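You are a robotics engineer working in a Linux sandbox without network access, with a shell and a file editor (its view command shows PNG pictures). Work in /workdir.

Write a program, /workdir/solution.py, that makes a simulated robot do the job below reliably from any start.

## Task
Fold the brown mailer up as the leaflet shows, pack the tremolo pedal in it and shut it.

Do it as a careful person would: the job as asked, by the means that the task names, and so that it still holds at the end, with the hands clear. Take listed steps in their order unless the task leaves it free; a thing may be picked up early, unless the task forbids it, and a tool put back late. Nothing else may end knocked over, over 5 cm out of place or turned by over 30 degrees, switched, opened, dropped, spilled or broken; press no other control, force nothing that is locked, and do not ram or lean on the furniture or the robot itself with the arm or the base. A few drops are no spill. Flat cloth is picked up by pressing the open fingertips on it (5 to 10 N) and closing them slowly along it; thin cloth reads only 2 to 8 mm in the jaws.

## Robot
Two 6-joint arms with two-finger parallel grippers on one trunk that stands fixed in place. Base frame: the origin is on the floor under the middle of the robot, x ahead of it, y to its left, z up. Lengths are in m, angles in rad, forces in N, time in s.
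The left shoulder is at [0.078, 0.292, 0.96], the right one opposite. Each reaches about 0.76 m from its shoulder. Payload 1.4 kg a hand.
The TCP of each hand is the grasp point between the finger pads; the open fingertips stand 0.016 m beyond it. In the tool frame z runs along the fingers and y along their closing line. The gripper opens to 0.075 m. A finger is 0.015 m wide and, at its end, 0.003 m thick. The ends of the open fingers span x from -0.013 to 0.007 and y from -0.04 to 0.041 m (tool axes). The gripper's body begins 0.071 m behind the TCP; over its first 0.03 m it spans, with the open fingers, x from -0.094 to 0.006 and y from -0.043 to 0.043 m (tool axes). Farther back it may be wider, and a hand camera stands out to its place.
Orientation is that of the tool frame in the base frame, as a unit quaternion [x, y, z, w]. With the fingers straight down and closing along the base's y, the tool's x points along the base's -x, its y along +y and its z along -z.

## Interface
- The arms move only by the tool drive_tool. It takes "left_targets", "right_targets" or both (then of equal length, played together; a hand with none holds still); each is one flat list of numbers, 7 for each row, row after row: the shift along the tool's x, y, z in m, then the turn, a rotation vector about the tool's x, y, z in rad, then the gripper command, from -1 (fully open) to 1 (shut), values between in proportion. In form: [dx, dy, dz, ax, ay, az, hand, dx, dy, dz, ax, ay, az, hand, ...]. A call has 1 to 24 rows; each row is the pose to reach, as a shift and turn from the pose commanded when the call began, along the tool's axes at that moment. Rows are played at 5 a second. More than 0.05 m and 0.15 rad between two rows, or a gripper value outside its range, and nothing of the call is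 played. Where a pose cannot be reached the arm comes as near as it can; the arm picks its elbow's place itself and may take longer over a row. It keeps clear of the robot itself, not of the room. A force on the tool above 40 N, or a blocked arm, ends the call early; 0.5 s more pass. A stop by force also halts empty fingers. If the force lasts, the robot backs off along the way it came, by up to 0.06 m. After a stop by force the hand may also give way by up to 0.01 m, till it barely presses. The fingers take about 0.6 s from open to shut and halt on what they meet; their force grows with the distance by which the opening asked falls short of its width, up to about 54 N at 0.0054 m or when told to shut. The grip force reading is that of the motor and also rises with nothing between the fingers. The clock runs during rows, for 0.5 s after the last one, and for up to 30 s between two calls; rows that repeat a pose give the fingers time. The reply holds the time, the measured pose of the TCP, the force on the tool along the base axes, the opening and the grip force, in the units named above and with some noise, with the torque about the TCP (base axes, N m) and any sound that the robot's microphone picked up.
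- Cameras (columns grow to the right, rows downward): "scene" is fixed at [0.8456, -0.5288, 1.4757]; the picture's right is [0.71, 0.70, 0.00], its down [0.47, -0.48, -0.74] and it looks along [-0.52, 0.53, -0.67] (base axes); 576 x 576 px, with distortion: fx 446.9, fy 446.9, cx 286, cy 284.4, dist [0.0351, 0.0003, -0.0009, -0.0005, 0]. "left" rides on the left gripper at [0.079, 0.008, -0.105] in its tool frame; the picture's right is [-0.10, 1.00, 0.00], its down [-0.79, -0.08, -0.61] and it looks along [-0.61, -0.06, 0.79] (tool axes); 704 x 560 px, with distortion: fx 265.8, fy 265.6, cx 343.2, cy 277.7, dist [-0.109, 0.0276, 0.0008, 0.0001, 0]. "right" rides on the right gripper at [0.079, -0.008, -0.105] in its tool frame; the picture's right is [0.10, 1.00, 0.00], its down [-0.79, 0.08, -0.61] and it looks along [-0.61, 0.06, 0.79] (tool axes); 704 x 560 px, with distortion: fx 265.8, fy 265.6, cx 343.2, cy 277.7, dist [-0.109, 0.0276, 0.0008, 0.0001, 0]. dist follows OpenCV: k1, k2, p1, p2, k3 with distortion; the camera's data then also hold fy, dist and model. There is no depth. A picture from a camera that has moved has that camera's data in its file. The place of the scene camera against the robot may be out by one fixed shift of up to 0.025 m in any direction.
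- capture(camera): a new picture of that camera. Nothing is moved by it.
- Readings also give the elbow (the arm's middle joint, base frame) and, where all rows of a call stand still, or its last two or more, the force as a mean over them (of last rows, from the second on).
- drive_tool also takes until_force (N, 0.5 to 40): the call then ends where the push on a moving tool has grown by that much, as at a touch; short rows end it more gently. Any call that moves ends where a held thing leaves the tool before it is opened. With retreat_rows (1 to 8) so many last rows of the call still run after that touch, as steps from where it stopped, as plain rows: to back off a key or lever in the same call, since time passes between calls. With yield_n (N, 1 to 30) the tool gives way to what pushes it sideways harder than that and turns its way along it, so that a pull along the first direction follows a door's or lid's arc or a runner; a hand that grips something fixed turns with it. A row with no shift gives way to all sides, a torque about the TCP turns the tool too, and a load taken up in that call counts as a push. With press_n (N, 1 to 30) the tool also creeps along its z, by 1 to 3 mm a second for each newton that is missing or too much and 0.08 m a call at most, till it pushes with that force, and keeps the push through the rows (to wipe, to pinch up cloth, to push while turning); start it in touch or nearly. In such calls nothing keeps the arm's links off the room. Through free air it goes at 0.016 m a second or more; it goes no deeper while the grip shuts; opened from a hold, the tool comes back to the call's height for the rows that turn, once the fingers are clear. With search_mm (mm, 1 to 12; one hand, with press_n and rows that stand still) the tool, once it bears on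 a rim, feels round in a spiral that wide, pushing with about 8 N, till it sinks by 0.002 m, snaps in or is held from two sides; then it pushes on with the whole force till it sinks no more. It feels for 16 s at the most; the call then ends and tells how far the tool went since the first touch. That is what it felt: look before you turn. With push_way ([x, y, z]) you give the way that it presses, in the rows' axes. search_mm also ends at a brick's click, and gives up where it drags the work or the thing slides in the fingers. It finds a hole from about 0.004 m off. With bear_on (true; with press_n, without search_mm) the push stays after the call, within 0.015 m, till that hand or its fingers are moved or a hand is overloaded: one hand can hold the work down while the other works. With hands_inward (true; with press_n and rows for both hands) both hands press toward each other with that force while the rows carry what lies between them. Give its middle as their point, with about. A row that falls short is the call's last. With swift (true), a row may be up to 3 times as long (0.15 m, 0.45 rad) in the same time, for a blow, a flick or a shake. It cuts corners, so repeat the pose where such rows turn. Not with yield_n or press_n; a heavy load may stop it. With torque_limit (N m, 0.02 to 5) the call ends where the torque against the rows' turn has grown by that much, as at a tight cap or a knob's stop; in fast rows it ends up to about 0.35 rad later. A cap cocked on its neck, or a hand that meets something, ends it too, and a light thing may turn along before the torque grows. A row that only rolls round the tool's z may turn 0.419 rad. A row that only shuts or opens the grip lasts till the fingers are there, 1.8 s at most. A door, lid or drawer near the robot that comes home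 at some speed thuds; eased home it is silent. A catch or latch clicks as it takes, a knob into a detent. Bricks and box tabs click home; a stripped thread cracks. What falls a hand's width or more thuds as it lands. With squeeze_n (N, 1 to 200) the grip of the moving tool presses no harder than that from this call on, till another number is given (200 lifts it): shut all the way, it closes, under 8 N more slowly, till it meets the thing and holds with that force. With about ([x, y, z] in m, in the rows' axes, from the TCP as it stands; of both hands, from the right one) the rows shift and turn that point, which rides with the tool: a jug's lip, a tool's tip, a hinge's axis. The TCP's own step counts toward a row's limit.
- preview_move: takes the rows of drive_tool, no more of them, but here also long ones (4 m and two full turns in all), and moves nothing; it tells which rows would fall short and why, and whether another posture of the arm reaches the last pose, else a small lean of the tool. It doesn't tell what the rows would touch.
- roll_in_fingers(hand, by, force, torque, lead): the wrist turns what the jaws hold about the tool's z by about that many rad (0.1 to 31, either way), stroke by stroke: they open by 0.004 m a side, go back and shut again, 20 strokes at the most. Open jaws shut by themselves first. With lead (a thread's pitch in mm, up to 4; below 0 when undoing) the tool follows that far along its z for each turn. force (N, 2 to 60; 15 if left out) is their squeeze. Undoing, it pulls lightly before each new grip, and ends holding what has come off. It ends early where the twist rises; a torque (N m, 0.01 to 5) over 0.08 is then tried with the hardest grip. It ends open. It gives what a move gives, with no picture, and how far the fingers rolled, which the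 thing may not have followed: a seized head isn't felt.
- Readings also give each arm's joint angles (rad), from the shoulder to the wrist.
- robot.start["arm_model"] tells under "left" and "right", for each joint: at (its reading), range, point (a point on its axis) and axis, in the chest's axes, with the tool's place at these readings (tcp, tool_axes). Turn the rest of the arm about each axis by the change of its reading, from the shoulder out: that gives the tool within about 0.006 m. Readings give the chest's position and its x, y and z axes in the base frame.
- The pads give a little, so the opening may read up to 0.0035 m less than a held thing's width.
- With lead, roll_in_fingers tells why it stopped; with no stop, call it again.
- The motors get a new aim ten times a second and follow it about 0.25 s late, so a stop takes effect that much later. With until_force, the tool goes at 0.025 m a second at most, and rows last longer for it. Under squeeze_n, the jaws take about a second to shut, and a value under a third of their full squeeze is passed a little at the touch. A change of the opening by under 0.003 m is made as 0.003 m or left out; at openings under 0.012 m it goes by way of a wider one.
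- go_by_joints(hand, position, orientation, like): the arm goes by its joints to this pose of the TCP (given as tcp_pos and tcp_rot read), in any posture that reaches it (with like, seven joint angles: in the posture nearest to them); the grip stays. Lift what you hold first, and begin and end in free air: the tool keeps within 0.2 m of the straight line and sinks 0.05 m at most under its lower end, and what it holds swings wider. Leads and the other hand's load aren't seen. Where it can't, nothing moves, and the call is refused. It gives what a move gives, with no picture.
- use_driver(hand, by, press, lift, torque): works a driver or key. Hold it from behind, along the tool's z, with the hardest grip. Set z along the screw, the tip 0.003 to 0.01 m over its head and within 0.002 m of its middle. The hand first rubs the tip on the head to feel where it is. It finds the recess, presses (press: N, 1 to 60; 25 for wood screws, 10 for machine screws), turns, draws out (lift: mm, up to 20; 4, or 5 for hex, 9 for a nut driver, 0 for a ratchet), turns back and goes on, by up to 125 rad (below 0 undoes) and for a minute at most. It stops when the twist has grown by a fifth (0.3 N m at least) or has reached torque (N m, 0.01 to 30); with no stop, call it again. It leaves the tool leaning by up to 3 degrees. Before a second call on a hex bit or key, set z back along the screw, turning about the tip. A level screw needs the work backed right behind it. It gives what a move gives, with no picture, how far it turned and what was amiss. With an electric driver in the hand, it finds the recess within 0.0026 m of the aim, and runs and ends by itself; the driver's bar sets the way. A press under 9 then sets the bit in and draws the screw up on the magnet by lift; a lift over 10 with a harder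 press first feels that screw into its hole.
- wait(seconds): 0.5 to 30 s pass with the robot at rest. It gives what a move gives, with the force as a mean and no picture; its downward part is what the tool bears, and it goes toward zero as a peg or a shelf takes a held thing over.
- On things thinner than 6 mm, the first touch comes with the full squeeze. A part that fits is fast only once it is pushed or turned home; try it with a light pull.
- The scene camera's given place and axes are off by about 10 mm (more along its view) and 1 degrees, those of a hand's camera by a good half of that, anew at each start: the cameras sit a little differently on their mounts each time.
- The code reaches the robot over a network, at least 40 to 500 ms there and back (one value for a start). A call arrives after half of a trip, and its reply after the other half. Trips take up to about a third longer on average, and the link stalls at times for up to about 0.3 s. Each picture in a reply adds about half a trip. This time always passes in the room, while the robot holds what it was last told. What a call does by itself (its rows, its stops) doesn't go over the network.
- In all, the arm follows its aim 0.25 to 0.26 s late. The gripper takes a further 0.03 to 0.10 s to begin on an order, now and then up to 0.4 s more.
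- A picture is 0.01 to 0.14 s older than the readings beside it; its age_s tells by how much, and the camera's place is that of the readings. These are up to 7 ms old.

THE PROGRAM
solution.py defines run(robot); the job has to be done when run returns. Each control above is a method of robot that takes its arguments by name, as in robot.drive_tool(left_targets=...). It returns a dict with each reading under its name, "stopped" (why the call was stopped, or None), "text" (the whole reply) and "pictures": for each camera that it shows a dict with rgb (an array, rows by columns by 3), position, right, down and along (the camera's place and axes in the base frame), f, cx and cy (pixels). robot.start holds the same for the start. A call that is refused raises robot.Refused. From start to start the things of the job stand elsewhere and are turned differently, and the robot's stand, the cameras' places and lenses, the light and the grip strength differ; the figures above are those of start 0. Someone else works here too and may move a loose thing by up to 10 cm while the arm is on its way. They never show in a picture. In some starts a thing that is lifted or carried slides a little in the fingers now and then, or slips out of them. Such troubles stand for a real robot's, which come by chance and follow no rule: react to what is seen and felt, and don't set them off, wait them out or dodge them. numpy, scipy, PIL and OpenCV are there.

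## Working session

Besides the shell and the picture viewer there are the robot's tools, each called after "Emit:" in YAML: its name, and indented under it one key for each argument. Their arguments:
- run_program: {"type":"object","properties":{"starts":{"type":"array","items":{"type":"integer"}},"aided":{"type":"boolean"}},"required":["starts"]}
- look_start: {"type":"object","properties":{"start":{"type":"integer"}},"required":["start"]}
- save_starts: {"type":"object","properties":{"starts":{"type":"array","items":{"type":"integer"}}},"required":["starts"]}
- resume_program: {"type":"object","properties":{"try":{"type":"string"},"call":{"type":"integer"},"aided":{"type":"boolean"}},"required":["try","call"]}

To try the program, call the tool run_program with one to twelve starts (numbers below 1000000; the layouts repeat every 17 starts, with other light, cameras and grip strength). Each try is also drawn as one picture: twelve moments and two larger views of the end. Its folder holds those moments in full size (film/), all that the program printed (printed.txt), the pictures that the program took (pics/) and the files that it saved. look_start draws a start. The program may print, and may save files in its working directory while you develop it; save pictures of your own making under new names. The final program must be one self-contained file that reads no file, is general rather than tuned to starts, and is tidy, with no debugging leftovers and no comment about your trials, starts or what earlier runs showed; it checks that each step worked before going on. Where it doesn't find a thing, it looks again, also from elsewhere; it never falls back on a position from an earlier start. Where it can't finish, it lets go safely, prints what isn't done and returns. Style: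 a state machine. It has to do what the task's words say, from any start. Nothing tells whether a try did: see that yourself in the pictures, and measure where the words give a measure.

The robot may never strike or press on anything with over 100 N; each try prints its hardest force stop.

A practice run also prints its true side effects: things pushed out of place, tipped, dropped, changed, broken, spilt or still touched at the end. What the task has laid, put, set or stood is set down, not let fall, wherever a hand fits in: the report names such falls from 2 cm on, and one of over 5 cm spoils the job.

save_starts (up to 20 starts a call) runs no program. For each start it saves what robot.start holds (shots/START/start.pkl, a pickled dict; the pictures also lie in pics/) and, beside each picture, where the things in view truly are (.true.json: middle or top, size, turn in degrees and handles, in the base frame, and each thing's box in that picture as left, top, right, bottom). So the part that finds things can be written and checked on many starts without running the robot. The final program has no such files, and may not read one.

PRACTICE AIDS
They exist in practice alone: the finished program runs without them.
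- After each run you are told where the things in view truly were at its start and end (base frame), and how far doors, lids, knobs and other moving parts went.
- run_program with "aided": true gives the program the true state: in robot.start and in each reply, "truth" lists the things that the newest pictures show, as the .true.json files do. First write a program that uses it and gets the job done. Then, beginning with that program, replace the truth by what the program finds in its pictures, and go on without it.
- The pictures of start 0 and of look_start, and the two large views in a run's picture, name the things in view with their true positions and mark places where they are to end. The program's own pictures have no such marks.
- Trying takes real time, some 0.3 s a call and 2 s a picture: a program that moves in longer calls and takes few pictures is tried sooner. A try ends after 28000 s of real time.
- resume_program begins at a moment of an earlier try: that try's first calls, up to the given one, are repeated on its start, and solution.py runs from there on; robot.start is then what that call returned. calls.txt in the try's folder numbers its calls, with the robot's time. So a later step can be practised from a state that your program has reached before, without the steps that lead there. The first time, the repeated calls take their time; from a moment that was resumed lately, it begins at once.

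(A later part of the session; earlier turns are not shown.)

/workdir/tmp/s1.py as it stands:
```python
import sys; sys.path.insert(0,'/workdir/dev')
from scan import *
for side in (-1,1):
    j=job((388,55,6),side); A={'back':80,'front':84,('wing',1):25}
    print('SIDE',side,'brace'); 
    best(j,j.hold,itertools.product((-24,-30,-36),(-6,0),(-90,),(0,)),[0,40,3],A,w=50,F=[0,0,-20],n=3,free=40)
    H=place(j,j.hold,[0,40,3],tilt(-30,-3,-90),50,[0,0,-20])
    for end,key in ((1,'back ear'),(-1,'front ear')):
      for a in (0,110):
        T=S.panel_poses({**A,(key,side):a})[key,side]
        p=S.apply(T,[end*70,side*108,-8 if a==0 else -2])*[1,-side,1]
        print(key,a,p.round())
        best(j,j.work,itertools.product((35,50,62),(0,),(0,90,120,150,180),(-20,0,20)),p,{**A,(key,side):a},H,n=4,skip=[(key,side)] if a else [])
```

```bash
cd /workdir/dev; cat src/b_sight.py; cat harness.py; cat w.sh install.sh sum.sh; cat /tmp/f3.py; cat /tmp/e99.py | head -30
```

```text
# ---------------------------------------------------------------- pictures

CARD_WARMTH, PEDAL_WARMTH = 0.47, 0.75       # log(red / blue) over that of the table


class Picture:
    """A picture reduced to the warmth of its colours, blank where it is dark or shows the robot."""

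    def __init__(self, data, place, play, robot_parts):
        self.data, self.place = data, place
        self.play = np.repeat([play[0], np.radians(play[1])], 3)        # how far the camera may be off
        rgb = cv2.GaussianBlur(data["rgb"].astype(np.float32), (0, 0), 0.7) + 4
        hidden = np.zeros(rgb.shape[:2], np.uint8)
        for part in robot_parts:
            if apply(inverse(place), part)[:, 2].min() > 15:
                hull = cv2.convexHull(self.project(part).astype(np.int32))
                cv2.fillConvexPoly(hidden, hull, 1)
                cv2.polylines(hidden, [hull], True, 1, 7)
        warmth, light = np.log(rgb[..., 0] / rgb[..., 2]), rgb.mean(2)
        self.known = (hidden == 0) & (light > 0.27 * np.percentile(light, 90))
        values = warmth[self.known] if self.known.any() else np.zeros(1)
        self.warmth = warmth - np.median(values[values < np.percentile(values, 8) + 0.07])
        self.maps = {}

    def project(self, points, place=None):
        p = apply(inverse(self.place if place is None else place), points)
        x, y = np.moveaxis(np.clip(p[..., :2] / np.maximum(p[..., 2:], 1e-3), -2.6, 2.6), -1, 0)
        k1, k2, p1, p2, k3 = self.data["dist"]
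        r2 = x * x + y * y
        gain = 1 + r2 * (k1 + r2 * (k2 + r2 * k3))
        return np.stack([self.data["f"] * (x * gain + 2 * p1 * x * y + p2 * (r2 + 2 * x * x)) + self.data["cx"],
                         self.data["fy"] * (y * gain + p1 * (r2 + 2 * y * y) + 2 * p2 * x * y) + self.data["cy"]], -1)

    def likeness(self, thing):
        """1 where a pixel has the thing's colour, -1 where it has not, 0 where that can't be told."""
        if thing not in self.maps:
            self.maps[thing] = (np.clip(thing.colour(self.warmth), -1, 1) * self.known).astype(np.float32)
        return self.maps[thing]

    def sample(self, thing, pixels):
        return map_coordinates(self.likeness(thing), [pixels[..., 1], pixels[..., 0]], order=1)


def camera_place(data):
    return pose(np.array(data["position"]) * 1000,
                nearest_rotation(np.array([data["right"], data["down"], data["along"]], float).T))


# ---------------------------------------------------------------- finding things by their outlines

class Thing:
    """Flat faces on the table. A state is a dict with x, y, turn and the angles of its creases."""

    def __init__(self, outlines, thickness, face_poses, colour):
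        self.face_poses, self.colour = face_poses, colour
        self.faces, self.spans, first = {}, [], 0
        for key, outline in outlines.items():
            rim = []
            for corner, side in zip(outline, np.roll(outline, -1, 0) - outline):
                length = np.linalg.norm(side)
                count = int(length / 5) + 1
                rim += [[(*corner + side * t / count, thickness / 2), (*side / length, 0), (0, 0, thickness / 2)]
                        for t in range(count)]
            self.faces[key] = np.array(rim)
            self.spans.append(slice(first, first + len(rim)))
            first += len(rim)

    def rim(self, state):
        """Points round all faces in the base frame, the way along at each, and half the thickness across."""
        T = state_pose(state)
        poses = self.face_poses(state)
        rims = []
        for key, rim in self.faces.items():
            P = T @ poses[key]
            rims.append(rim @ P[:3, :3].T + [P[:3, 3], (0, 0, 0), (0, 0, 0)])
        return np.concatenate(rims).transpose(1, 0, 2)

    def cover(self, picture, rims, place=None):
        """The pixels that faces with these rims cover."""
        mask = np.zeros(picture.known.shape, np.uint8)
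        for rim in rims:
            pixels = np.round(picture.project(rim, place) * 8).astype(np.int32)
            for span in self.spans:
                cv2.fillPoly(mask, [pixels[span]], 1, shift=3)
        return mask


def state_pose(state):
    return flat_pose(state["x"], state["y"], state["turn"])


def pose_state(T):
    return {"x": T[0, 3], "y": T[1, 3], "turn": heading(T)}


def block(size):
    """A block with the pedal's colour, its length along y."""
    outlines, poses = {}, {}
    for axis, R in enumerate((ry(90), rx(90), np.eye(3))):
        for sign in (-1, 1):
            outlines[axis, sign] = np.array([(1, 1), (-1, 1), (-1, -1), (1, -1)]) * np.abs(R.T @ size)[:2] / 2
            poses[axis, sign] = pose(np.array(size) / 2 * (sign * np.eye(3)[axis] + [0, 0, 1]), R)
    return Thing(outlines, 0, lambda state: poses, lambda warmth: (warmth - PEDAL_WARMTH) / 0.25)


MAILER = Thing({key: panel.outline for key, panel in PANELS.items()}, CARD, panel_poses,
               lambda warmth: (2 * warmth / CARD_WARMTH - 1) * (warmth < PEDAL_WARMTH))
PEDAL = block((42, 92, 31))


def merit_of(pictures, thing, sample):
    """A measure of how much of the thing's colour a state covers, less what else it covers; at most about 1 a picture."""
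    def covers(state):
        points = thing.rim(state)[:1]
        return [thing.cover(picture, points) > 0 for picture in pictures]

    areas = [500.0 + cover.sum() for cover in covers(sample)]
    return lambda state: sum(picture.likeness(thing)[cover].sum() / area
                             for picture, cover, area in zip(pictures, covers(state), areas))


def climb(merit, state, spread):
    """Change the state, by steps that begin as large as spread, till its merit grows no more."""
    best = merit(state)
    for scale in (1, 1, 0.5, 0.5, 0.25):
        for key, step in spread.items():
            for sign in (1, -1):
                for _ in range(3):
                    trial = {**state, key: state[key] + sign * scale * step}
                    score = merit(trial)
                    if score < best + 2e-4:
                        break
                    state, best = trial, score
    return state


def sweep(pictures, thing, state, reach, turns):
    """Likely states within reach of the given one, the best first."""
    points = thing.rim({**state, "x": 0, "y": 0, "turn": 0})[0] - [0, 0, TABLE_Z]
    points = np.concatenate([(0.7 * points[span] + 0.3 * points[span].mean(0))[::6] for span in thing.spans])
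    steps = np.arange(-reach, reach + 1, 15)
    places = np.array([(state["x"] + a, state["y"] + b, TABLE_Z) for a in steps for b in steps])
    found = []
    for turn in state["turn"] + np.array(turns):
        cloud = places[:, None] + points @ rz(turn).T
        scores = sum(picture.sample(thing, picture.project(cloud)).mean(1) for picture in pictures)
        x, y, _ = places[scores.argmax()]
        found.append((scores.max(), {**state, "x": x, "y": y, "turn": turn}))
    return [state for _, state in sorted(found, key=lambda item: -item[0])]


def match_edges(picture, place, thing, rim, reach):
    """Pair points of the thing's silhouette with the nearest edges in the picture."""
    points, along, across = rim
    cover = thing.cover(picture, (points + across, points - across), place)
    middle = picture.project(points, place)
    normals = (picture.project(points + along, place) - middle)[:, ::-1] * [1, -1]
    normals /= np.linalg.norm(normals, axis=1)[:, None] + 1e-12
    sides = np.sign(np.sum((picture.project(points + across, place) - middle) * normals, 1))
    index, sides, normals = np.tile(np.arange(len(points)), 2), np.r_[sides, -sides][:, None], np.r_[normals, -normals]
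    pixels = picture.project(points[index] + sides * across[index], place)

    def beside(offsets):
        return pixels[:, None] + np.array(offsets)[:, None] * normals[:, None]

    probes = beside([-2, 2, 4])
    covered = map_coordinates(cover, [probes[..., 1], probes[..., 0]], order=0, cval=1)
    keep = (covered == [1, 0, 0]).all(1)
    index, sides, normals, pixels = index[keep], sides[keep], normals[keep], pixels[keep]
    offsets = np.arange(-reach - 2, reach + 2.6, 0.5)
    values = picture.sample(thing, beside(offsets))
    before, after, offsets = values[:, 4:-5], values[:, 5:-4], offsets[4:-5]
    edges = (before > 0) & (after <= 0) & (values[:, :-9] > 0.3) & (values[:, 9:] < -0.3)
    offsets = np.where(edges, offsets + 0.5 * before / np.maximum(before - after, 1e-6), np.inf)
    offsets = offsets[np.arange(len(offsets)), np.abs(offsets).argmin(1)]
    hit = np.isfinite(offsets)
    missed = ~hit & (np.abs(picture.sample(thing, beside([-3, 3]))) > 0.5).all(1)
    return index[hit], sides[hit], normals[hit], pixels[hit] + offsets[hit, None] * normals[hit], missed.sum()


def nudged(place, change):
    return place @ pose(change[:3], rotation(change[3:]))


@dataclass
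class Sighting:
    state: dict
    places: list            # of the cameras
    covariance: np.ndarray  # of the free parts of the state, then of those places
    hits: int               # points of the silhouette that lie on an edge
    share: float            # their share among those that could be told

    def good(self, hits=60, share=0.7):
        return self.hits >= hits and self.share >= share


def fit(pictures, thing, state, spread):
    """Lay the silhouette on the edges, by changing what spread names and the places of the cameras."""
    scales = np.concatenate([list(spread.values()), *[picture.play for picture in pictures]])

    def unpack(x):
        x = x * scales
        return ({**state, **{key: state.get(key, 0) + change for key, change in zip(spread, x)}},
                [nudged(picture.place, change) for picture, change in zip(pictures, x[len(spread):].reshape(-1, 6))])

    def gaps(x):
        trial, places = unpack(x)
        points, _, across = thing.rim(trial)
        return np.concatenate([np.sum((picture.project(points[index] + sides * across[index], place) - edges) * normals, 1)
                               for picture, place, (index, sides, normals, edges, _) in zip(pictures, places, matches)])

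    x = np.zeros(len(scales))
    for reach in (16, 12, 8, 5, 4, 3, 3):
        trial, places = unpack(x)
        matches = [match_edges(picture, place, thing, thing.rim(trial), reach) for picture, place in zip(pictures, places)]
        gap = gaps(x)
        J = np.array([(gaps(x + change) - gap) / 1e-3 for change in np.eye(len(x)) * 1e-3]).T
        change = np.zeros(len(x))
        for _ in range(6):
            weights = 2.5 / reach ** 2 / (1 + ((gap + J @ change) / (0.3 * reach)) ** 2)
            information = J.T @ (J * weights[:, None]) + np.eye(len(x))
            change = -np.linalg.solve(information, J.T @ (weights * gap) + x)
        x += change
    hits = int(np.sum(np.abs(gaps(x)) < 2))
    return Sighting(*unpack(x), np.linalg.inv(information) * np.outer(scales, scales), hits,
                    hits / (1 + len(gap) + sum(match[-1] for match in matches)))
"development harness: truth instead of perception, checkpoints, logs"
import sys,glob,pickle,os,types,json,time,traceback
sys.path.insert(0,'/workdir/dev')
import numpy as np
def load():
    m=types.ModuleType('sol'); sys.modules['sol']=m
    src='\n\n'.join(open(f).read() for f in sorted(glob.glob('/workdir/dev/src/*.py')))
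    open('/workdir/tmp/sol_all.py','w').write(src)
    exec(compile(src,'/workdir/tmp/sol_all.py','exec'),m.__dict__); return m
S=load()
LAST={}; _fit=S.fit; _ls=S.least_squares
def fit(*a): LAST['fit']=_fit(*a); return LAST['fit']
S.fit=fit
def ls(f,*a,**k): r=_ls(f,*a,**k); LAST['misfit']=np.linalg.norm(r.fun[:-len(r.x)].reshape(-1,6),axis=1); return r
S.least_squares=ls
KEY={'front wall':'front','back wall':'back','lid':'lid','tuck flap':'tuck'}; SH={'front':'F','back':'B','lid':'L','tuck':'T'}
for s,n in ((1,'left'),(-1,'right')):
    for a,k,c in (('front ear','front ear','fe'),('back ear','back ear','be'),('outer wall','outer','o'),('wall top','top','t'),('inner wall','inner','i'),('lid wing','wing','w')):
        KEY[n+' '+a]=(k,s); SH[k,s]=n[0]+c
class Dev(S.Job):
    gauge=np.eye(4); npic=0
    def setup(s,robot):
        s.log=open('log.txt','w'); s.texts=open('texts.txt','w'); s.trace=[]; s.verbose=True; s.looks=[]; s.pedals=[]; s.shots=[]; s.npic=0; s.wall=time.time()
    def absorb(s,r):
        if not r.get('truth'): return
        s.seen=set()
        for t in r['truth']:
            if t['name']=='brown mailer': s.rawbox=S.flat_pose(t['centre'][0]*1000,t['centre'][1]*1000,t['yaw']+90); s.tbox=s.gauge@s.rawbox; s.ttilt=(t['tilt'],t['centre'][2]*1000-741)
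            elif t['name']=='tremolo pedal': s.tpedal=t
            elif t['name'][13:] in KEY: s.tang[KEY[t['name'][13:]]]=t['now']; s.seen.add(KEY[t['name'][13:]])
    def call(s,name,**a):
        r=super().call(name,**a); s.ncall+=1; s.absorb(r); s.grasp={n:r.get(n+'_grasp_force',0) for n in ('left','right')}; s.time=r.get('time',s.time)
        odd=[l for l in r['text'].split('\n') if any(w in l for w in ('sound','heard','short','stopped','click'))]
        print(s.ncall,r['text'],file=s.texts)
        if odd: s.say('   !!',' | '.join(odd)[:260])
        return r
    def say(s,*a): print(*a,file=s.log); s.log.flush()
    def plan(s,arm,ways,step,turn):
        rows=super().plan(arm,ways,step,turn); s.last[arm.name]=(ways[-1],rows); return rows
    fine=0
    def move(s,work=(),hold=(),**k):
        if s.fine==1 and work and not hold and len(work)>1:
            for w in work: ok=s.move1([w],**k)
            return ok
        return s.move1(work,hold,**k)
    def move1(s,work=(),hold=(),**k):
        s.last={}; a0=dict(s.tang); ok=super().move(work,hold,**k)
        f=sys._getframe(2); o='%d %s:'%(s.ncall,f.f_code.co_name[:10])
        for arm in (s.work,s.hold):
            if arm.name in s.last:
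                if s.grasp[arm.name]>2 and arm.opening>1: o+=' g%.0f'%s.grasp[arm.name]
                w=s.last[arm.name][0]; o+=' %s%s F%s w%.0f'%(arm.name[0].upper(),np.round(s.where(arm,w.finger,w.x)).astype(int).tolist(),np.round(s.box_vector(arm.felt)).astype(int).tolist(),arm.opening)
        D=S.inverse(S.state_pose(s.mailer) if hasattr(s,'mailer') else s.box)@s.tbox; e=np.round([D[0,3],D[1,3],S.heading(D),*s.ttilt]).astype(int)
        if np.abs(e).max()>1: o+=' box%s'%e.tolist()
        o+=' '+' '.join('%s%d'%(SH[k],round(v)) for k,v in s.tang.items() if abs(v-s.shown.get(k,0))>(0.9 if s.fine else 2.5))
        s.shown.update({k:v for k,v in s.tang.items() if abs(v-s.shown.get(k,0))>(0.9 if s.fine else 2.5)})
        s.trace.append(dict(call=s.ncall,tag=f.f_code.co_name,rows={n:[(r.commanded,r.width,r.goal) for r in v[1]] for n,v in s.last.items()},now={a.name:(a.q,a.row.width,a.tip()) for a in s.arms.values()},box=s.tbox,a0=a0,a1=dict(s.tang)))
        if s.verbose: s.say(o.replace(', ',','))
        return ok
    def picture(s,arm=None,play=(1.0,0.25)):
        p=super().picture(arm,play); s.npic+=1; s.lastpic=p
        s.shots.append((s.npic,arm.name if arm else 'scene',p.place,play,[part for e in s.arms.values() for part in e.parts()])); return p
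    def look(s,**k):
        s.shots=[]; before=dict(s.mailer); expected=dict(s.expected); t=time.process_time(); ok=False
        try: super().look(**k); ok=True
        finally:
            s.looks.append(dict(tag=sys._getframe(1).f_code.co_name,shots=s.shots,before=before,expected=expected,locked=set(s.locked),truth={**S.pose_state(s.tbox),**s.tang},found=dict(s.mailer),ok=ok)); s.shots=[]
            if not ok: s.say('   look#%d FAILED %d %.2f'%(len(s.looks)-1,LAST['fit'].hits,LAST['fit'].share))
            if ok: s.say('   look#%d'%(len(s.looks)-1),'%d %.2f'%(LAST['fit'].hits,LAST['fit'].share),'err',err(s),' '.join('%s%d/%d'%(SH[k],round(s.mailer[k]),round(v)) for k,v in s.tang.items() if abs(v-s.mailer[k])>3 or k in (expected or {})),'%.1fs'%(time.process_time()-t))
    def adjust(s,seen):
        t=time.process_time()
        try: super().adjust(seen)
        finally:
            s.gauge=S.state_pose(s.mailer)@S.inverse(s.rawbox); s.tbox=s.gauge@s.rawbox
            s.say('   calib n%d misfit %.1f max %.1f gauge'%(len(seen),LAST['misfit'].mean(),LAST['misfit'].max()),np.round([*(s.tbox-s.rawbox)[:2,3],S.heading(s.gauge)],1).tolist(),'at',np.round([s.mailer[k] for k in('x','y','turn')]).tolist(),'%.0fs'%(time.process_time()-t))
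    def spot_pedal(s):
        s.shots=[]; before=dict(s.pedal); ok=super().spot_pedal(); t=getattr(s,'tpedal',None)
        s.pedals.append(dict(shots=s.shots,before=before,truth=t,gauge=s.gauge))
        if t:
            D=S.inverse(s.gauge@S.flat_pose(t['centre'][0]*1000,t['centre'][1]*1000,t['yaw']-90))@S.state_pose(s.pedal)
            s.say('   pedal',bool(ok),'true',t['centre'],t['yaw'],'tilt',t.get('tilt'),'err',np.round([D[0,3],D[1,3],(S.heading(D)+90)%180-90],1).tolist())
        return ok
    def pedal_in_box(s):
        r=super().pedal_in_box(); p=s.lastpic; top=[(u,v,35) for u in range(-36,37,4) for v in range(-70,71,4)]; t=getattr(s,'tpedal',None)
        s.say('   in box',r,'%.2f'%np.mean(p.sample(S.PEDAL,p.project(S.apply(s.box,top)))>0.3),'true',t and np.round(S.apply(S.inverse(s.rawbox),np.array(t['centre'])*1000)).tolist(),t and (round(t['yaw']+90-S.heading(s.rawbox)),t.get('tilt'))); return r
    def choose_grasp(s):
        g=super().choose_grasp(); s.say('   grasp',round(S.heading(g[0])),g[1:]); return g
    def snap(s,*cams):
        for c in cams: s.call('capture',camera=c)
    def checkpoint(s,name):
        s.call('wait',seconds=0.5)
        s.say('== %s call %d t=%.0f wall=%.0f'%(name,s.ncall,s.time,time.time()-s.wall),' '.join('%s%d'%(SH[k],round(v)) for k,v in s.tang.items() if abs(v)>2))
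        d={k:v for k,v in s.__dict__.items() if k not in('robot','log','trace','texts','looks','shots','pedals','lastpic')}
        pickle.dump(d,open('/workdir/tmp/ck/%s.pkl'%ckname(s.lastreply()),'wb'))
    def lastreply(s): return dict(time=s.time,left_tcp_pos=s.arms[1].reading[:3,3]/1000)
    def finish(s):
        pickle.dump((s.arms,s.trace),open('trace.pkl','wb')); pickle.dump(s.looks,open('looks.pkl','wb')); pickle.dump(s.pedals,open('pedals.pkl','wb'))
def ckname(r): return '%.1f_%d_%d'%(r['time'],round(r['left_tcp_pos'][0]*1e4),round(r['left_tcp_pos'][1]*1e4))
def nearest_ck(r):
    want=np.array([float(x) for x in ckname(r).split('_')]); best=None
    for f in sorted(glob.glob('/workdir/tmp/ck/*.pkl'),key=os.path.getmtime,reverse=True):
        d=np.abs(np.array([float(x) for x in os.path.basename(f)[:-4].split('_')])-want)@[20,1,1]
        if best is None or d<best[0]-1e-6: best=(d,f)
    if best[0]>6: print('checkpoint far',best,want)
    return best[1]
class Aided(Dev):
    def locate(s,*a,**k): s.box=s.tbox.copy(); s.angles={**dict(back=79,front=60),**{k:v for k,v in s.tang.items() if not(isinstance(s.robot,object) and type(s.robot).__name__=='Fake')}}
def make(robot,cls=Aided,cal='004_start15'):
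    if robot.start['time']>0:
        j=cls.__new__(cls); j.__dict__.update(pickle.load(open(nearest_ck(robot.start),'rb'))); j.robot=robot
    else:
        j=cls(robot); j.ncall=0; j.tang={}; j.shown={}; j.time=0; j.absorb(robot.start)
        if cal:
            C=pickle.load(open('/workdir/tmp/cal.pkl','rb'))
            for a in j.arms.values():
                x=C[cal,a.name][0]; a.offset=x[:6]; a.sag=x[15:21]; a.stand=S.pose([x[12]*1000,x[13]*1000,0],S.rotation([0,0,x[14]])); a.stay()
            j.locate()
    j.setup(robot); return j
def play(robot,steps,**k):
    j=make(robot,**k)
    try:
        for st in steps:
            name,*args=st if isinstance(st,tuple) else (st,)
            if callable(name): name(j); continue
            getattr(j,name)(*args); j.checkpoint(name+str([a for a in args if np.isscalar(a)] or ''))
    finally: j.finish()
    return j
def err(j,state=None,T=None):
    D=S.inverse(j.tbox)@(S.state_pose(state or j.mailer) if T is None else T); return np.round([D[0,3],D[1,3],S.heading(D)],1).tolist()

def go(robot,state=None,until=None,tries=2,before=None,fine=()):
    j=make(robot,cls=Dev,cal=None); state=state or getattr(j,'next','survey'); hitches=S.Counter()
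    try:
        if before: before(j)
        while state and state!=until:
            j.side,method,following,again=S.STATES[state]; j.fine=2 if state in fine or fine=='all' else 0
            try:
                getattr(j,method)(); j.next=following; j.checkpoint(state); state=following
            except (S.Hitch,robot.Refused) as h:
                j.say('!!!! HITCH',state,str(h)[:200]); hitches[state]+=1
                ok=j.recover()
                j.next=again; j.checkpoint('recovered' if ok else 'NOT RECOVERED')
                if hitches[state]>=tries or not ok: j.say('GAVE UP'); break
                state=again
        if not state: j.say('DONE')
    except Exception: j.say(traceback.format_exc()); raise
    finally: j.finish()
    return j
#!/bin/bash
# w.sh : write solution.py from stdin with the dev header
(echo "import sys; sys.path.insert(0,'/workdir/dev')"; echo "from head import *"; cat) > /workdir/solution.py
#!/bin/bash
cd /workdir; python3 - <<'P'
import glob
open('/workdir/solution.py','w').write('\n\n'.join(open(f).read() for f in sorted(glob.glob('/workdir/dev/src/*.py'))))
P
python3 -c "import ast;ast.parse(open('/workdir/solution.py').read())"; wc solution.py; md5sum solution.py
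#!/bin/bash
# sum.sh RUN [pattern]: summary lines of all starts of a run
for d in /workdir/runs/$1_start*; do echo "#### $(basename $d)"; grep -E "${2:-HITCH|recover|GAVE|DONE|Error|!!}" $d/log.txt | cut -c1-${W:-200}; done
"whole job with a fake robot: syntax and clearances"
import sys; sys.path.insert(0,'/workdir/dev')
from clear import *
os.chdir('/workdir/tmp')
j=make(Fake(15),cls=Dev,cal=None); j.verbose=False; j.side=-1
j.rawbox=j.tbox=j.box=S.FLAT_PLACE; j.ttilt=(0,0); j.mailer.update(S.pose_state(j.tbox)); j.calibrated=True
S.require=lambda *a:None
def look(**k):
    j.mailer.update(j.expected); j.expected={}; j.tbox=j.box=S.state_pose(j.mailer)
j.look=look; j.carry=lambda w,**k:j.move(w,**k); j.spot_pedal=lambda:True
class P:
    def sample(s,*a): return np.zeros(3)
    def project(s,*a): return 0
j.lastpic=P(); j.picture=lambda *a:P(); j.pedal=dict(x=620,y=-175,turn=-78)
j.rest(); state='open way'
while state:
    j.side,m,state,_=S.STATES[state]; getattr(j,m)()
    if m in('side_locked',): pass
j.side=-1; j.lid(); j.adrift=True; j.recover()
print(j.time)
check(j.arms,j.trace,card=False)
import sys; sys.path.insert(0,'/tmp')
def sub(f,a,b):
    f='/workdir/dev/src/'+f; s=open(f).read(); assert s.count(a)==1,(f,a,s.count(a)); open(f,'w').write(s.replace(a,b))
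sub('e_job.py','''        if self.lid_down(62):''','''        if self.lid_down():''')
sub('e_job.py','''        self.take_view((-10, -155, 80), tilt(52))      # from low down, where a small gap shows
        self.call("wait", seconds=4)
        self.expected = {"lid": 90}
        self.look()
        require(self.lid_down(84), "the lid did not stay shut")
        self.rest()

    def lid_down(self, angle):
        """Whether the lid is down that far, with its tuck flap inside the front wall."""
        return self.mailer["lid"] > angle and self.mailer["lid"] + self.mailer["tuck"] > 157
''','''        require(self.lid_down() and not self.lid_ajar(), "the lid did not stay shut")
        self.rest()

    def lid_down(self):
        """Whether the lid is most of the way down, with its tuck flap inside the front wall."""
        return self.mailer["lid"] > 62 and self.mailer["lid"] + self.mailer["tuck"] > 157
''')
sub('b_teyes.py','''        return seen > 0.14
''','''        return seen > 0.14

    def lid_ajar(self):
        """Whether card shows just above the shut box. Both hands must see it: brown things may stand behind it."""
        self.take_view((-10, -155, 80), tilt(52))
        self.call("wait", seconds=4)
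        rims = [MAILER.rim({**self.mailer, "lid": angle, "tuck": 90})[:1] for angle in (90, 82)]
        seen = []
```

```bash
cd /workdir; cat /tmp/b1.py; cat /tmp/s1.py; ls runs | tail -30; nproc
```

```text
import sys; sys.path.insert(0,'/workdir/dev')
from clear import *
for d in sorted(glob.glob('/workdir/runs/09[78]_*')):
    arms,trace=pickle.load(open(d+'/trace.pkl','rb')); L=arms[1]
    ts=[t for t in trace if t['tag']=='brace_front'][:2]; q=ts[0]['now']['left'][0]; m=[]
    for t in ts:
        for r in t['rows']['left'][-8:]:
            K,q,_=cloud(L,r[0]@S.TIP,0,q); m.append(min((bodydist(V),p) for p,V in K.items() if p!='fore'))
    b=ts[0]['box']; print(d[-11:],np.round([b[0,3],b[1,3],S.heading(b)]),'%.0f %s'%min(m), sum(t['tag']=='drag_box' for t in trace)//2)
import sys,re,glob
for d in sorted(glob.glob('/workdir/runs/%s_start*'%sys.argv[1])):
    t=open(d+'/log.txt').read(); L=t.split('\n')
    def st(name,keys):
        m=[l for l in L if l.startswith('== '+name+' call')]
        if not m: return '-'
        return ' '.join(x for x in m[-1].split()[6:] if re.match('(%s)-?\d'%keys,x))
    n=lambda tag:sum(1 for l in L if re.match(r'\d+ '+tag,l))
    errs=[max(abs(float(x)) for x in m.split(',')) for m in re.findall(r'look#\d+ \d+ [\d.]+ err \[(.*?)\]',t)]
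    print(d[-2:],'sl%d'%(n('rest')),'|',st('open way','lw'),'|',st('back wall','B'),'rb%d'%n('raise_back'),'|',st('start front wall','F|B'),'|',st('front wall','F|B'),'|',st('right ears','rfe|rbe|B'),'|',st('right side up','ro|rt|ri'),'|',st('left ears','lfe|lbe'),'|',st('left side up','lo|lt|li'),'| seat%d'%n('seat_side'),'|',st('right wing','lw|rw'),'|',st('tuck','T'),'| err %.1f'%max(errs),'g',re.findall(r'take_pedal: g(\d+)',t)[-1])
097_start73
097_start74
097_start75
097_start77
097_start78
097_start79
098_start100
098_start112
098_start80
098_start84
098_start85
098_start86
098_start87
098_start88
098_start90
098_start91
098_start93
098_start95
099_start120
099_start121
099_start122
099_start123
099_start124
099_start125
099_start126
099_start127
099_start128
099_start129
099_start130
099_start131
2
```

```bash
cd /workdir; grep -h -A2 drag_box runs/09[78]_*/log.txt | grep -v "^--" | cut -c1-170 | head -60; cat runs/099_start121/printed.txt | cut -c1-400; grep -h "== right wing\|== tuck" runs/098_*/log.txt | grep -o " [LT]-\?[0-9]\+" | tr '\n' ' '; python3 /tmp/b1.py
```

```text
204 drag_box: g53 L[-48,33,37] F[1,0,0] w2 
205 drag_box: R[-22,-168,110] F[0,0,-1] w26 g53 L[-49,35,37] F[-1,1,1] w2 box[-1,4,0,0,1] 
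   look#14 257 0.93 err [1.2, -1.9, -0.4] rt85/82 1.1s
208 hold_front: g53 L[-50,34,33] F[0,1,19] w2 
239 drag_box: g58 L[-48,31,35] F[-1,0,2] w3 
240 drag_box: R[-20,-171,108] F[2,1,0] w26 g58 L[-48,34,35] F[-1,3,4] w3 box[0,4,0,0,1] 
   look#19 190 0.81 err [1.2, -1.7, -0.1]  0.9s
243 hold_front: g58 L[-51,34,32] F[-1,2,20] w3 
232 drag_box: g59 L[-48,34,34] F[1,0,1] w2 
233 drag_box: R[-22,-171,107] F[1,0,0] w26 g60 L[-48,35,34] F[-1,2,4] w2 box[-1,3,0,0,1] 
   look#16 273 0.90 err [0.9, -2.6, 0.2] ri95/99 rt85/80 1.0s
236 hold_front: g59 L[-51,36,31] F[-1,0,20] w2 box[-1,2,0,0,1] 
263 drag_box: g58 L[-47,34,35] F[-1,1,2] w2 
264 drag_box: R[-22,-171,110] F[1,1,0] w26 g58 L[-46,35,36] F[-1,1,2] w2 box[3,1,0,0,1] 
   look#18 172 0.89 err [0.3, -1.5, -0.4]  0.8s
267 hold_front: g58 L[-50,38,32] F[0,3,17] w2 
241 drag_box: g50 L[-47,35,33] F[-1,-1,1] w2 
242 drag_box: R[-20,-171,107] F[1,1,0] w26 g50 L[-48,36,33] F[-1,1,2] w2 box[0,4,0,0,1] 
   look#17 470 0.97 err [-0.1, -1.9, 0.5]  1.0s
245 hold_front: g50 L[-49,38,31] F[0,2,21] w2 
211 drag_box: g60 L[-49,32,35] F[0,2,2] w2 
212 drag_box: R[-22,-169,111] F[0,0,0] w26 g60 L[-48,32,36] F[-1,2,2] w2 box[1,2,0,0,1] 
   look#15 276 0.90 err [0.5, -2.4, 0.2] ri95/99 rt85/80 1.1s
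215 hold_front: g60 L[-50,35,33] F[0,3,18] w2 box[0,2,0,0,1] 
223 drag_box: g52 L[-49,34,36] F[0,1,2] w3 
224 drag_box: R[-21,-170,109] F[1,2,0] w26 g52 L[-50,37,35] F[0,1,2] w3 box[-1,6,0,0,1] 
   look#15 153 0.81 err [2.0, -1.5, -0.1] rt85/82 1.0s
227 hold_front: g52 L[-53,34,32] F[0,2,21] w3 box[-2,1,0,0,1] 
230 drag_box: g60 L[-52,32,34] F[1,-1,3] w2 box[-5,-2,-2,0,1] 
231 drag_box: R[-31,-172,107] F[2,1,0] w26 g60 L[-52,32,34] F[1,0,5] w2 box[-4,1,-1,0,1] 
   look#17 214 0.96 err [0.2, -0.9, -0.1] lw15/20 T4/0 1.2s
234 hold_front: g60 L[-52,33,31] F[1,0,18] w2 
244 drag_box: g60 L[-46,34,35] F[0,0,2] w3 
245 drag_box: R[-20,-172,110] F[1,-1,0] w26 g60 L[-48,37,35] F[-1,2,7] w3 box[-1,6,2,0,0] 
   look#18 309 0.95 err [1.0, -1.9, -0.8]  1.0s
248 hold_front: g60 L[-50,35,32] F[-1,4,24] w3 box[-1,2,1,0,0] 
214 drag_box: g54 L[-48,32,35] F[1,-1,4] w2 
215 drag_box: R[-21,-172,108] F[1,0,0] w26 g54 L[-48,33,35] F[-1,3,5] w2 box[0,2,0,0,0] 
   look#15 295 0.95 err [1.2, -1.5, -0.2]  1.1s
218 hold_front: g54 L[-51,35,32] F[0,1,21] w2 
371 drag_box: g58 L[-49,33,35] F[-1,-1,0] w2 box[-2,1,0,0,1] 
372 drag_box: R[-20,-171,108] F[0,1,0] w26 g58 L[-49,35,34] F[-1,1,1] w2 box[-2,3,0,0,1] 
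   look#29 314 0.91 err [1.6, -2.3, 0.2]  0.8s
375 hold_front: g58 L[-50,36,32] F[-2,2,15] w2 box[-2,2,0,0,0] 
210 drag_box: g51 L[-48,32,36] F[0,2,3] w2 
211 drag_box: R[-19,-171,107] F[2,0,0] w26 g52 L[-50,35,36] F[-2,3,9] w2 box[-3,3,0,0,0] 
   look#15 220 0.75 err [1.1, -0.7, 0.2] rt85/82 3.0s
214 hold_front: g52 L[-50,36,33] F[-1,3,22] w2 
174 drag_box: g52 L[-47,33,35] F[-1,0,0] w2 
175 drag_box: R[-23,-169,108] F[1,0,0] w26 g52 L[-48,34,36] F[-1,1,1] w2 box[0,4,0,1,1] 
   look#13 315 0.95 err [0.3, -2.0, 0.2] ri95/99 rt85/80 0.7s
178 hold_front: g53 L[-50,34,32] F[-1,2,17] w2 
248 drag_box: g59 L[-48,34,35] F[0,-1,2] w3 
249 drag_box: R[-20,-169,108] F[1,0,0] w26 g58 L[-48,35,35] F[-1,2,3] w3 box[0,2,0,0,1] 
   look#17 308 0.96 err [0.6, -1.8, 0.3]  0.9s
252 hold_front: g58 L[-50,37,32] F[0,0,20] w3 box[-1,2,0,0,1] 
268 drag_box: g50 L[-49,32,35] F[1,1,5] w2 
269 drag_box: R[-20,-171,108] F[1,1,0] w26 g50 L[-50,34,35] F[-1,3,6] w2 box[-1,4,0,0,0] 
   look#19 268 0.94 err [1.3, -2.5, -0.3] rt85/82 1.0s
272 hold_front: g50 L[-52,35,32] F[-1,2,23] w2 box[-1,3,0,0,1] 
place blank: the blank would not slide into place
lid: the lid does not follow
lid: left hand out of reach, approached as far as the arm can: row 17 (row 17: the arm would meet the robot's body; short by 0.002 m and 0.07 rad)
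Not done: lid
 T40  T40  T40  T40  T40  T41  T40  T40  T40  T40  T40  T40 097_start64 [427.  24.   2.] 34 m4 1
097_start65 [428.  23.   3.] 34 m4 1
097_start67 [426.  17.   1.] 36 m4 1
097_start70 [430.  19.   1.] 35 cam 1
097_start71 [423.  23.   2.] 30 cam 1
097_start72 [425.  17.   1.] 35 m4 1
097_start73 [423.  24.   0.] 33 cam 1
097_start74 [418.  20.  -1.] 24 cam 1
097_start75 [423.  21.   2.] 31 cam 1
097_start77 [424.  22.   3.] 34 m4 1
097_start78 [423.  24.   2.] 34 m4 1
097_start79 [425.  23.   2.] 35 m4 1
98_start100 [422.  19.  -3.] 35 m4 1
98_start112 [424.  21.  -2.] 34 m4 1
098_start80 [422.  21.   0.] 36 m4 1
098_start84 [422.  23.  -0.] 35 m4 1
098_start85 [422.  23.   0.] 34 cam 1
098_start86 [425.  22.  -1.] 34 m4 1
098_start87 [423.  22.  -1.] 30 cam 1
098_start88 [425.  23.  -1.] 32 cam 1
098_start90 [418.  25.  -1.] 29 cam 1
098_start91 [421.  25.   2.] 27 cam 1
098_start93 [422.  24.  -1.] 34 m4 1
098_start95 [429.  21.  -0.] 37 m4 1
```

```bash
cd /workdir; cat dev/clear.py; sed -n '/== right wing/,$p' runs/098_start84/log.txt | cut -c1-190
```

```text
"clearances along a trace: clear.py [run dir] ; or a fake run of solution.py with no argument"
import sys,os; sys.path.insert(0,'/workdir/dev')
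from harness import *
import geo,cv2
from scipy.spatial import ConvexHull,cKDTree
from scipy.spatial.transform import Rotation
def surface(V,d=7):
    H=ConvexHull(V); out=[V]
    for t in H.simplices:
        a,b,c=V[t]; n=int(max(np.linalg.norm(b-a),np.linalg.norm(c-a),np.linalg.norm(c-b))/d)+1
        i,j=np.triu_indices(n+1); out.append(a+np.outer(i/n,b-a)+np.outer((n-j)/n,c-a))
    P=np.vstack(out); _,k=np.unique(np.round(P/(d*.6)),axis=0,return_index=True); return np.vstack([V,P[k]])
HC={}
def cloud(arm,tip,w,q):
    q,miss=arm.solve(tip@S.inverse(S.TIP),q); T,P,A=arm.chain(q); wi=int(round(w/2))*2
    if wi not in HC: HC[wi]={n:surface(v,3.5 if n[0]=='f' else 7) for n,v in geo.hand(wi).items()}
    C={n:S.apply(T,v) for n,v in HC[wi].items()}
    c6=S.apply(T,[-44,0,0]); c5=P[4]+A[4]*((c6-P[4])@A[4]); c4=P[3]+A[3]*((c5-P[3])@A[3]); c3=P[2]+A[2]*((c4-P[2])@A[2])
    for n,a,b,r in (('m6',c6-T[:3,2]*150,c6-T[:3,2]*195,32),('m5',c5-A[4]*20*A[0][2],c5-A[4]*88*A[0][2],30),('m4',c4-A[3]*40,c4+A[3]*40,33),('fore',c4,c3,33)):
        C[n]=np.vstack([geo.cyl(a+(b-a)*t,a+(b-a)*(t+.1),r,16) for t in np.linspace(0,.9,5)]+[[a,b]])
    return C,q,miss
SDF={}
for k,p in S.PANELS.items():
    im=np.ones((900,900),np.uint8); cv2.fillPoly(im,[np.round(p.outline[:,::-1]+400).astype(np.int32)],0); SDF[k]=cv2.distanceTransform(im,cv2.DIST_L2,5)
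def bodydist(V):
    e=np.stack([V[:,0]-150,V[:,2]-850,np.abs(V[:,1])-422],1); c=np.stack([np.hypot(V[:,0]-60,np.abs(V[:,1])-300)-78,V[:,2]-859],1)
    return min((np.linalg.norm(np.maximum(x,0),axis=1)+np.minimum(x.max(1),0)).min() for x in (e,c))-5
def check(arms,trace,card=True,skip=()):
    arms={a.name:a for a in arms.values()}; state=None; cmd={}
    for t in trace:
        if state is None: state={n:(v[2],v[1],v[0]) for n,v in t['now'].items()}
        n=max(len(v) for v in t['rows'].values()); worst={}
        def note(k,v,lim):
            if v<lim and v<worst.get(k,1e9): worst[k]=v
        for i in sorted(set(list(range(0,n,2))+[n-1])):
            C={}
            for h in arms:
                if h in t['rows']:
                    r=t['rows'][h][min(i,len(t['rows'][h])-1)]; state[h]=(r[2],r[1],state[h][2]); cmd[h]=r[0]
                C[h],q,miss=cloud(arms[h],*state[h]); state[h]=(*state[h][:2],q)
                if h not in t['rows']: continue
                m=np.degrees(np.minimum(q-arms[h].limits[:,0],arms[h].limits[:,1]-q)); note('%s j%d'%(h[0],m.argmin()+1),m.min(),8); note(h[0]+' miss',-miss,-1)
                note(h[0]+' elbow',np.degrees(3.05-q[2]),12)
                for p,V in C[h].items():
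                    if not(p[0]=='f' and p[-1]=='0'): note('%s.%s table'%(h[0],p),V[:,2].min()-740,8)
                    note('%s.%s leaflet'%(h[0],p),((790+0.8*(V[:,2]-740)-V[:,0]-V[:,1])/1.62).min(),0)
                    if p!='fore': note('%s.%s body'%(h[0],p),bodydist(V),12)
            names={h:np.concatenate([[p]*len(V) for p,V in C[h].items()]) for h in C}; A={h:np.vstack(list(C[h].values())) for h in C}
            d,k=cKDTree(A['left']).query(A['right'],distance_upper_bound=30); j=d.argmin()
            if d[j]<30: note('L.%s R.%s'%(names['left'][k[j]],names['right'][j]),d[j],12)
            K={h:cloud(arms[h],cmd[h]@S.TIP,state[h][1],state[h][2])[0] for h in arms if h in cmd}
            if len(K)==2:
                N={h:np.concatenate([[p]*len(V) for p,V in K[h].items()]) for h in K}; B={h:np.vstack(list(K[h].values())) for h in K}
                d,k=cKDTree(B['left']).query(B['right'],distance_upper_bound=30); j=d.argmin()
                if d[j]<30: note('cmd L.%s R.%s'%(N['left'][k[j]],N['right'][j]),d[j],15)
            for h in t['rows']:
                for p,V in K[h].items():
                    if p!='fore': note('cmd %s.%s body'%(h[0],p),bodydist(V),8)
                q,miss=arms[h].solve(cmd[h],state[h][2]); m=np.degrees(np.minimum(q-arms[h].limits[:,0],arms[h].limits[:,1]-q)); note('cmd %s j%d'%(h[0],m.argmin()+1),m.min(),4)
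            if card and i==n-1:
                PP=S.panel_poses(t['a1'])
                for h in arms:
                    for k,T in PP.items():
                        V=S.apply(S.inverse(t['box']@T),A[h]); ij=np.clip(np.round(V[:,:2]+400).astype(int),0,899)
                        d=np.hypot(SDF[k][ij[:,0],ij[:,1]],np.maximum(np.abs(V[:,2]-1.35)-1.35,0)); j=d.argmin()
                        if not(k=='base' and names[h][j][0]=='f'): note('%s.%s~%s'%(h[0],names[h][j],SH.get(k,k)),d[j],3)
        if worst: print(t['call'],t['tag'][:10],'; '.join('%s %.0f'%kv for kv in worst.items()))
class Fake:
    def __init__(s,i=15):
        s.start=pickle.load(open(f'/workdir/runs/004_start{i}/log.pkl','rb'))[0] if i in(6,8,15) else pickle.load(open(f'/workdir/shots/{i}/start.pkl','rb'))
        s.r=dict(s.start,text='',stopped=None); s.arms={n:S.Arm(s.start,k) for k,n in S.NAME.items()}
    def put(s,n,T):
        a=s.arms[n]; a.reading=T; a.q=a.solve(T,a.q)[0]
        s.r[n+'_tcp_pos']=T[:3,3]/1000; s.r[n+'_tcp_rot']=Rotation.from_matrix(T[:3,:3]).as_quat(); s.r[n+'_joint angles']=np.insert(a.q,2,0)
    def drive_tool(s,squeeze_n=None,**k):
        for n,a in s.arms.items():
            if n+'_targets' in k:
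                R=np.reshape(k[n+'_targets'],(-1,7)); T0=a.reading; P=np.eye(4)
                for r in R:
                    D=S.pose(r[:3]*1000,S.rotation(r[3:6])); E=S.inverse(P)@D; P=D; s.put(n,T0@D)
                    if np.linalg.norm(E[:3,3])>49 or np.linalg.norm(S.rotation_vector(E[:3,:3]))>0.149: print('LONG ROW',n)
                s.r[n+'_width']=(1-R[-1,6])*0.0375
        s.r['time']+=len(R)*.2+.8; return dict(s.r)
    def go_by_joints(s,**k): return dict(s.r)
    Refused=KeyError
    def wait(s,seconds): s.r['time']+=seconds; return dict(s.r)
    def capture(s,camera): return dict(s.r)
if __name__=='__main__':
    if len(sys.argv)>1:
        d=sys.argv[1] if sys.argv[1]!='last' else max(glob.glob('/workdir/runs/*/'),key=os.path.getmtime)
        check(*pickle.load(open(d+'/trace.pkl','rb')))
    else:
        os.chdir('/workdir/tmp'); ns={}; exec(open('/workdir/solution.py').read(),ns); ns['run'](Fake())
        check(*pickle.load(open('trace.pkl','rb')),card=False)
== right wing call 402 t=838 wall=2508 B89 lbe89 lw90 lo90 lt81 rbe89 rw90 li98 F90 lfe89 ro90 ri98 rfe89 rt81
403 bend_tuck: R[46,-40,178] F[-2,0,-1] w40 
404 bend_tuck: g59 R[46,-40,177] F[0,0,0] w2 L2
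405 bend_tuck: g59 R[38,-41,158] F[-3,-1,3] w2 L-7 T82
406 bend_tuck: R[-1,-60,202] F[0,0,-1] w30 L0 T40
== tuck call 407 t=853 wall=2568 B89 lbe89 lw90 lo90 T40 lt81 rbe89 rw90 li98 F90 lfe89 ro90 ri98 rfe89 rt81
408 fold_tuck: R[32,-21,191] F[1,-1,1] w19 
409 fold_tuck: R[45,-24,117] F[0,0,2] w41 L6 T128
410 release_fr: L[-48,31,43] F[2,0,0] w22 
411 let_go: L[-48,77,100] F[0,0,-2] w22 
412 brace_fron: L[-63,16,47] F[0,-1,1] w0 
413 brace_fron: L[-48,16,38] F[-1,0,1] w0 box[4,0,-1,0,0] B91
414 close_lid: g4 R[10,-22,105] F[3,2,2] w35 box[3,-1,-2,0,1] L39
   !! stopped in row 5 (right hand): the held thing left the tool; the commanded pose is now the measured one
416 close_lid: g3 R[-8,-22,86] F[1,0,2] w33 box[3,-1,-3,0,0] L64 T117
417 close_lid: R[-11,-24,60] F[1,0,8] w44 box[3,-1,-4,0,0] L92 T88
418 close_lid: R[-13,-24,58] F[2,0,14] w44 box[3,-1,-4,0,0] 
419 close_lid: R[-34,-22,65] F[-1,0,0] w44 box[3,-1,-4,0,0] 
420 close_lid: R[-28,-59,121] F[0,1,0] w60 box[7,0,-5,0,0] 
421 close_lid: L[-61,110,95] F[0,0,-1] w0 box[7,0,-5,0,0] 
422 rest: R[0,-175,115] F[-1,0,0] w60 L[0,175,115] F[-1,0,1] w0 box[7,0,-5,0,0] 
   look#32 482 0.96 err [-0.3, -2.8, -0.4] L96/92 T81/88 lt85/81 li95/98 ri95/98 rt85/81 2.1s
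427 take_view: R[-10,-155,80] F[0,-1,0] w0 L[-10,155,80] F[0,0,0] w0 box[0,3,0,0,0] 
   look#33 400 0.86 err [-0.2, -3.1, -0.3] L107/92 T81/88 lt85/81 li95/98 ri95/98 rt85/81 1.4s
431 rest: R[0,-175,116] F[0,0,0] w0 L[1,174,115] F[-2,0,0] w0 box[0,3,0,0,0] 
== lid call 432 t=907 wall=2698 B91 lbe89 L92 lw90 lo90 T88 lt81 rbe89 rw90 li98 F89 lfe89 ro90 ri98 rfe89 rt81
DONE
```

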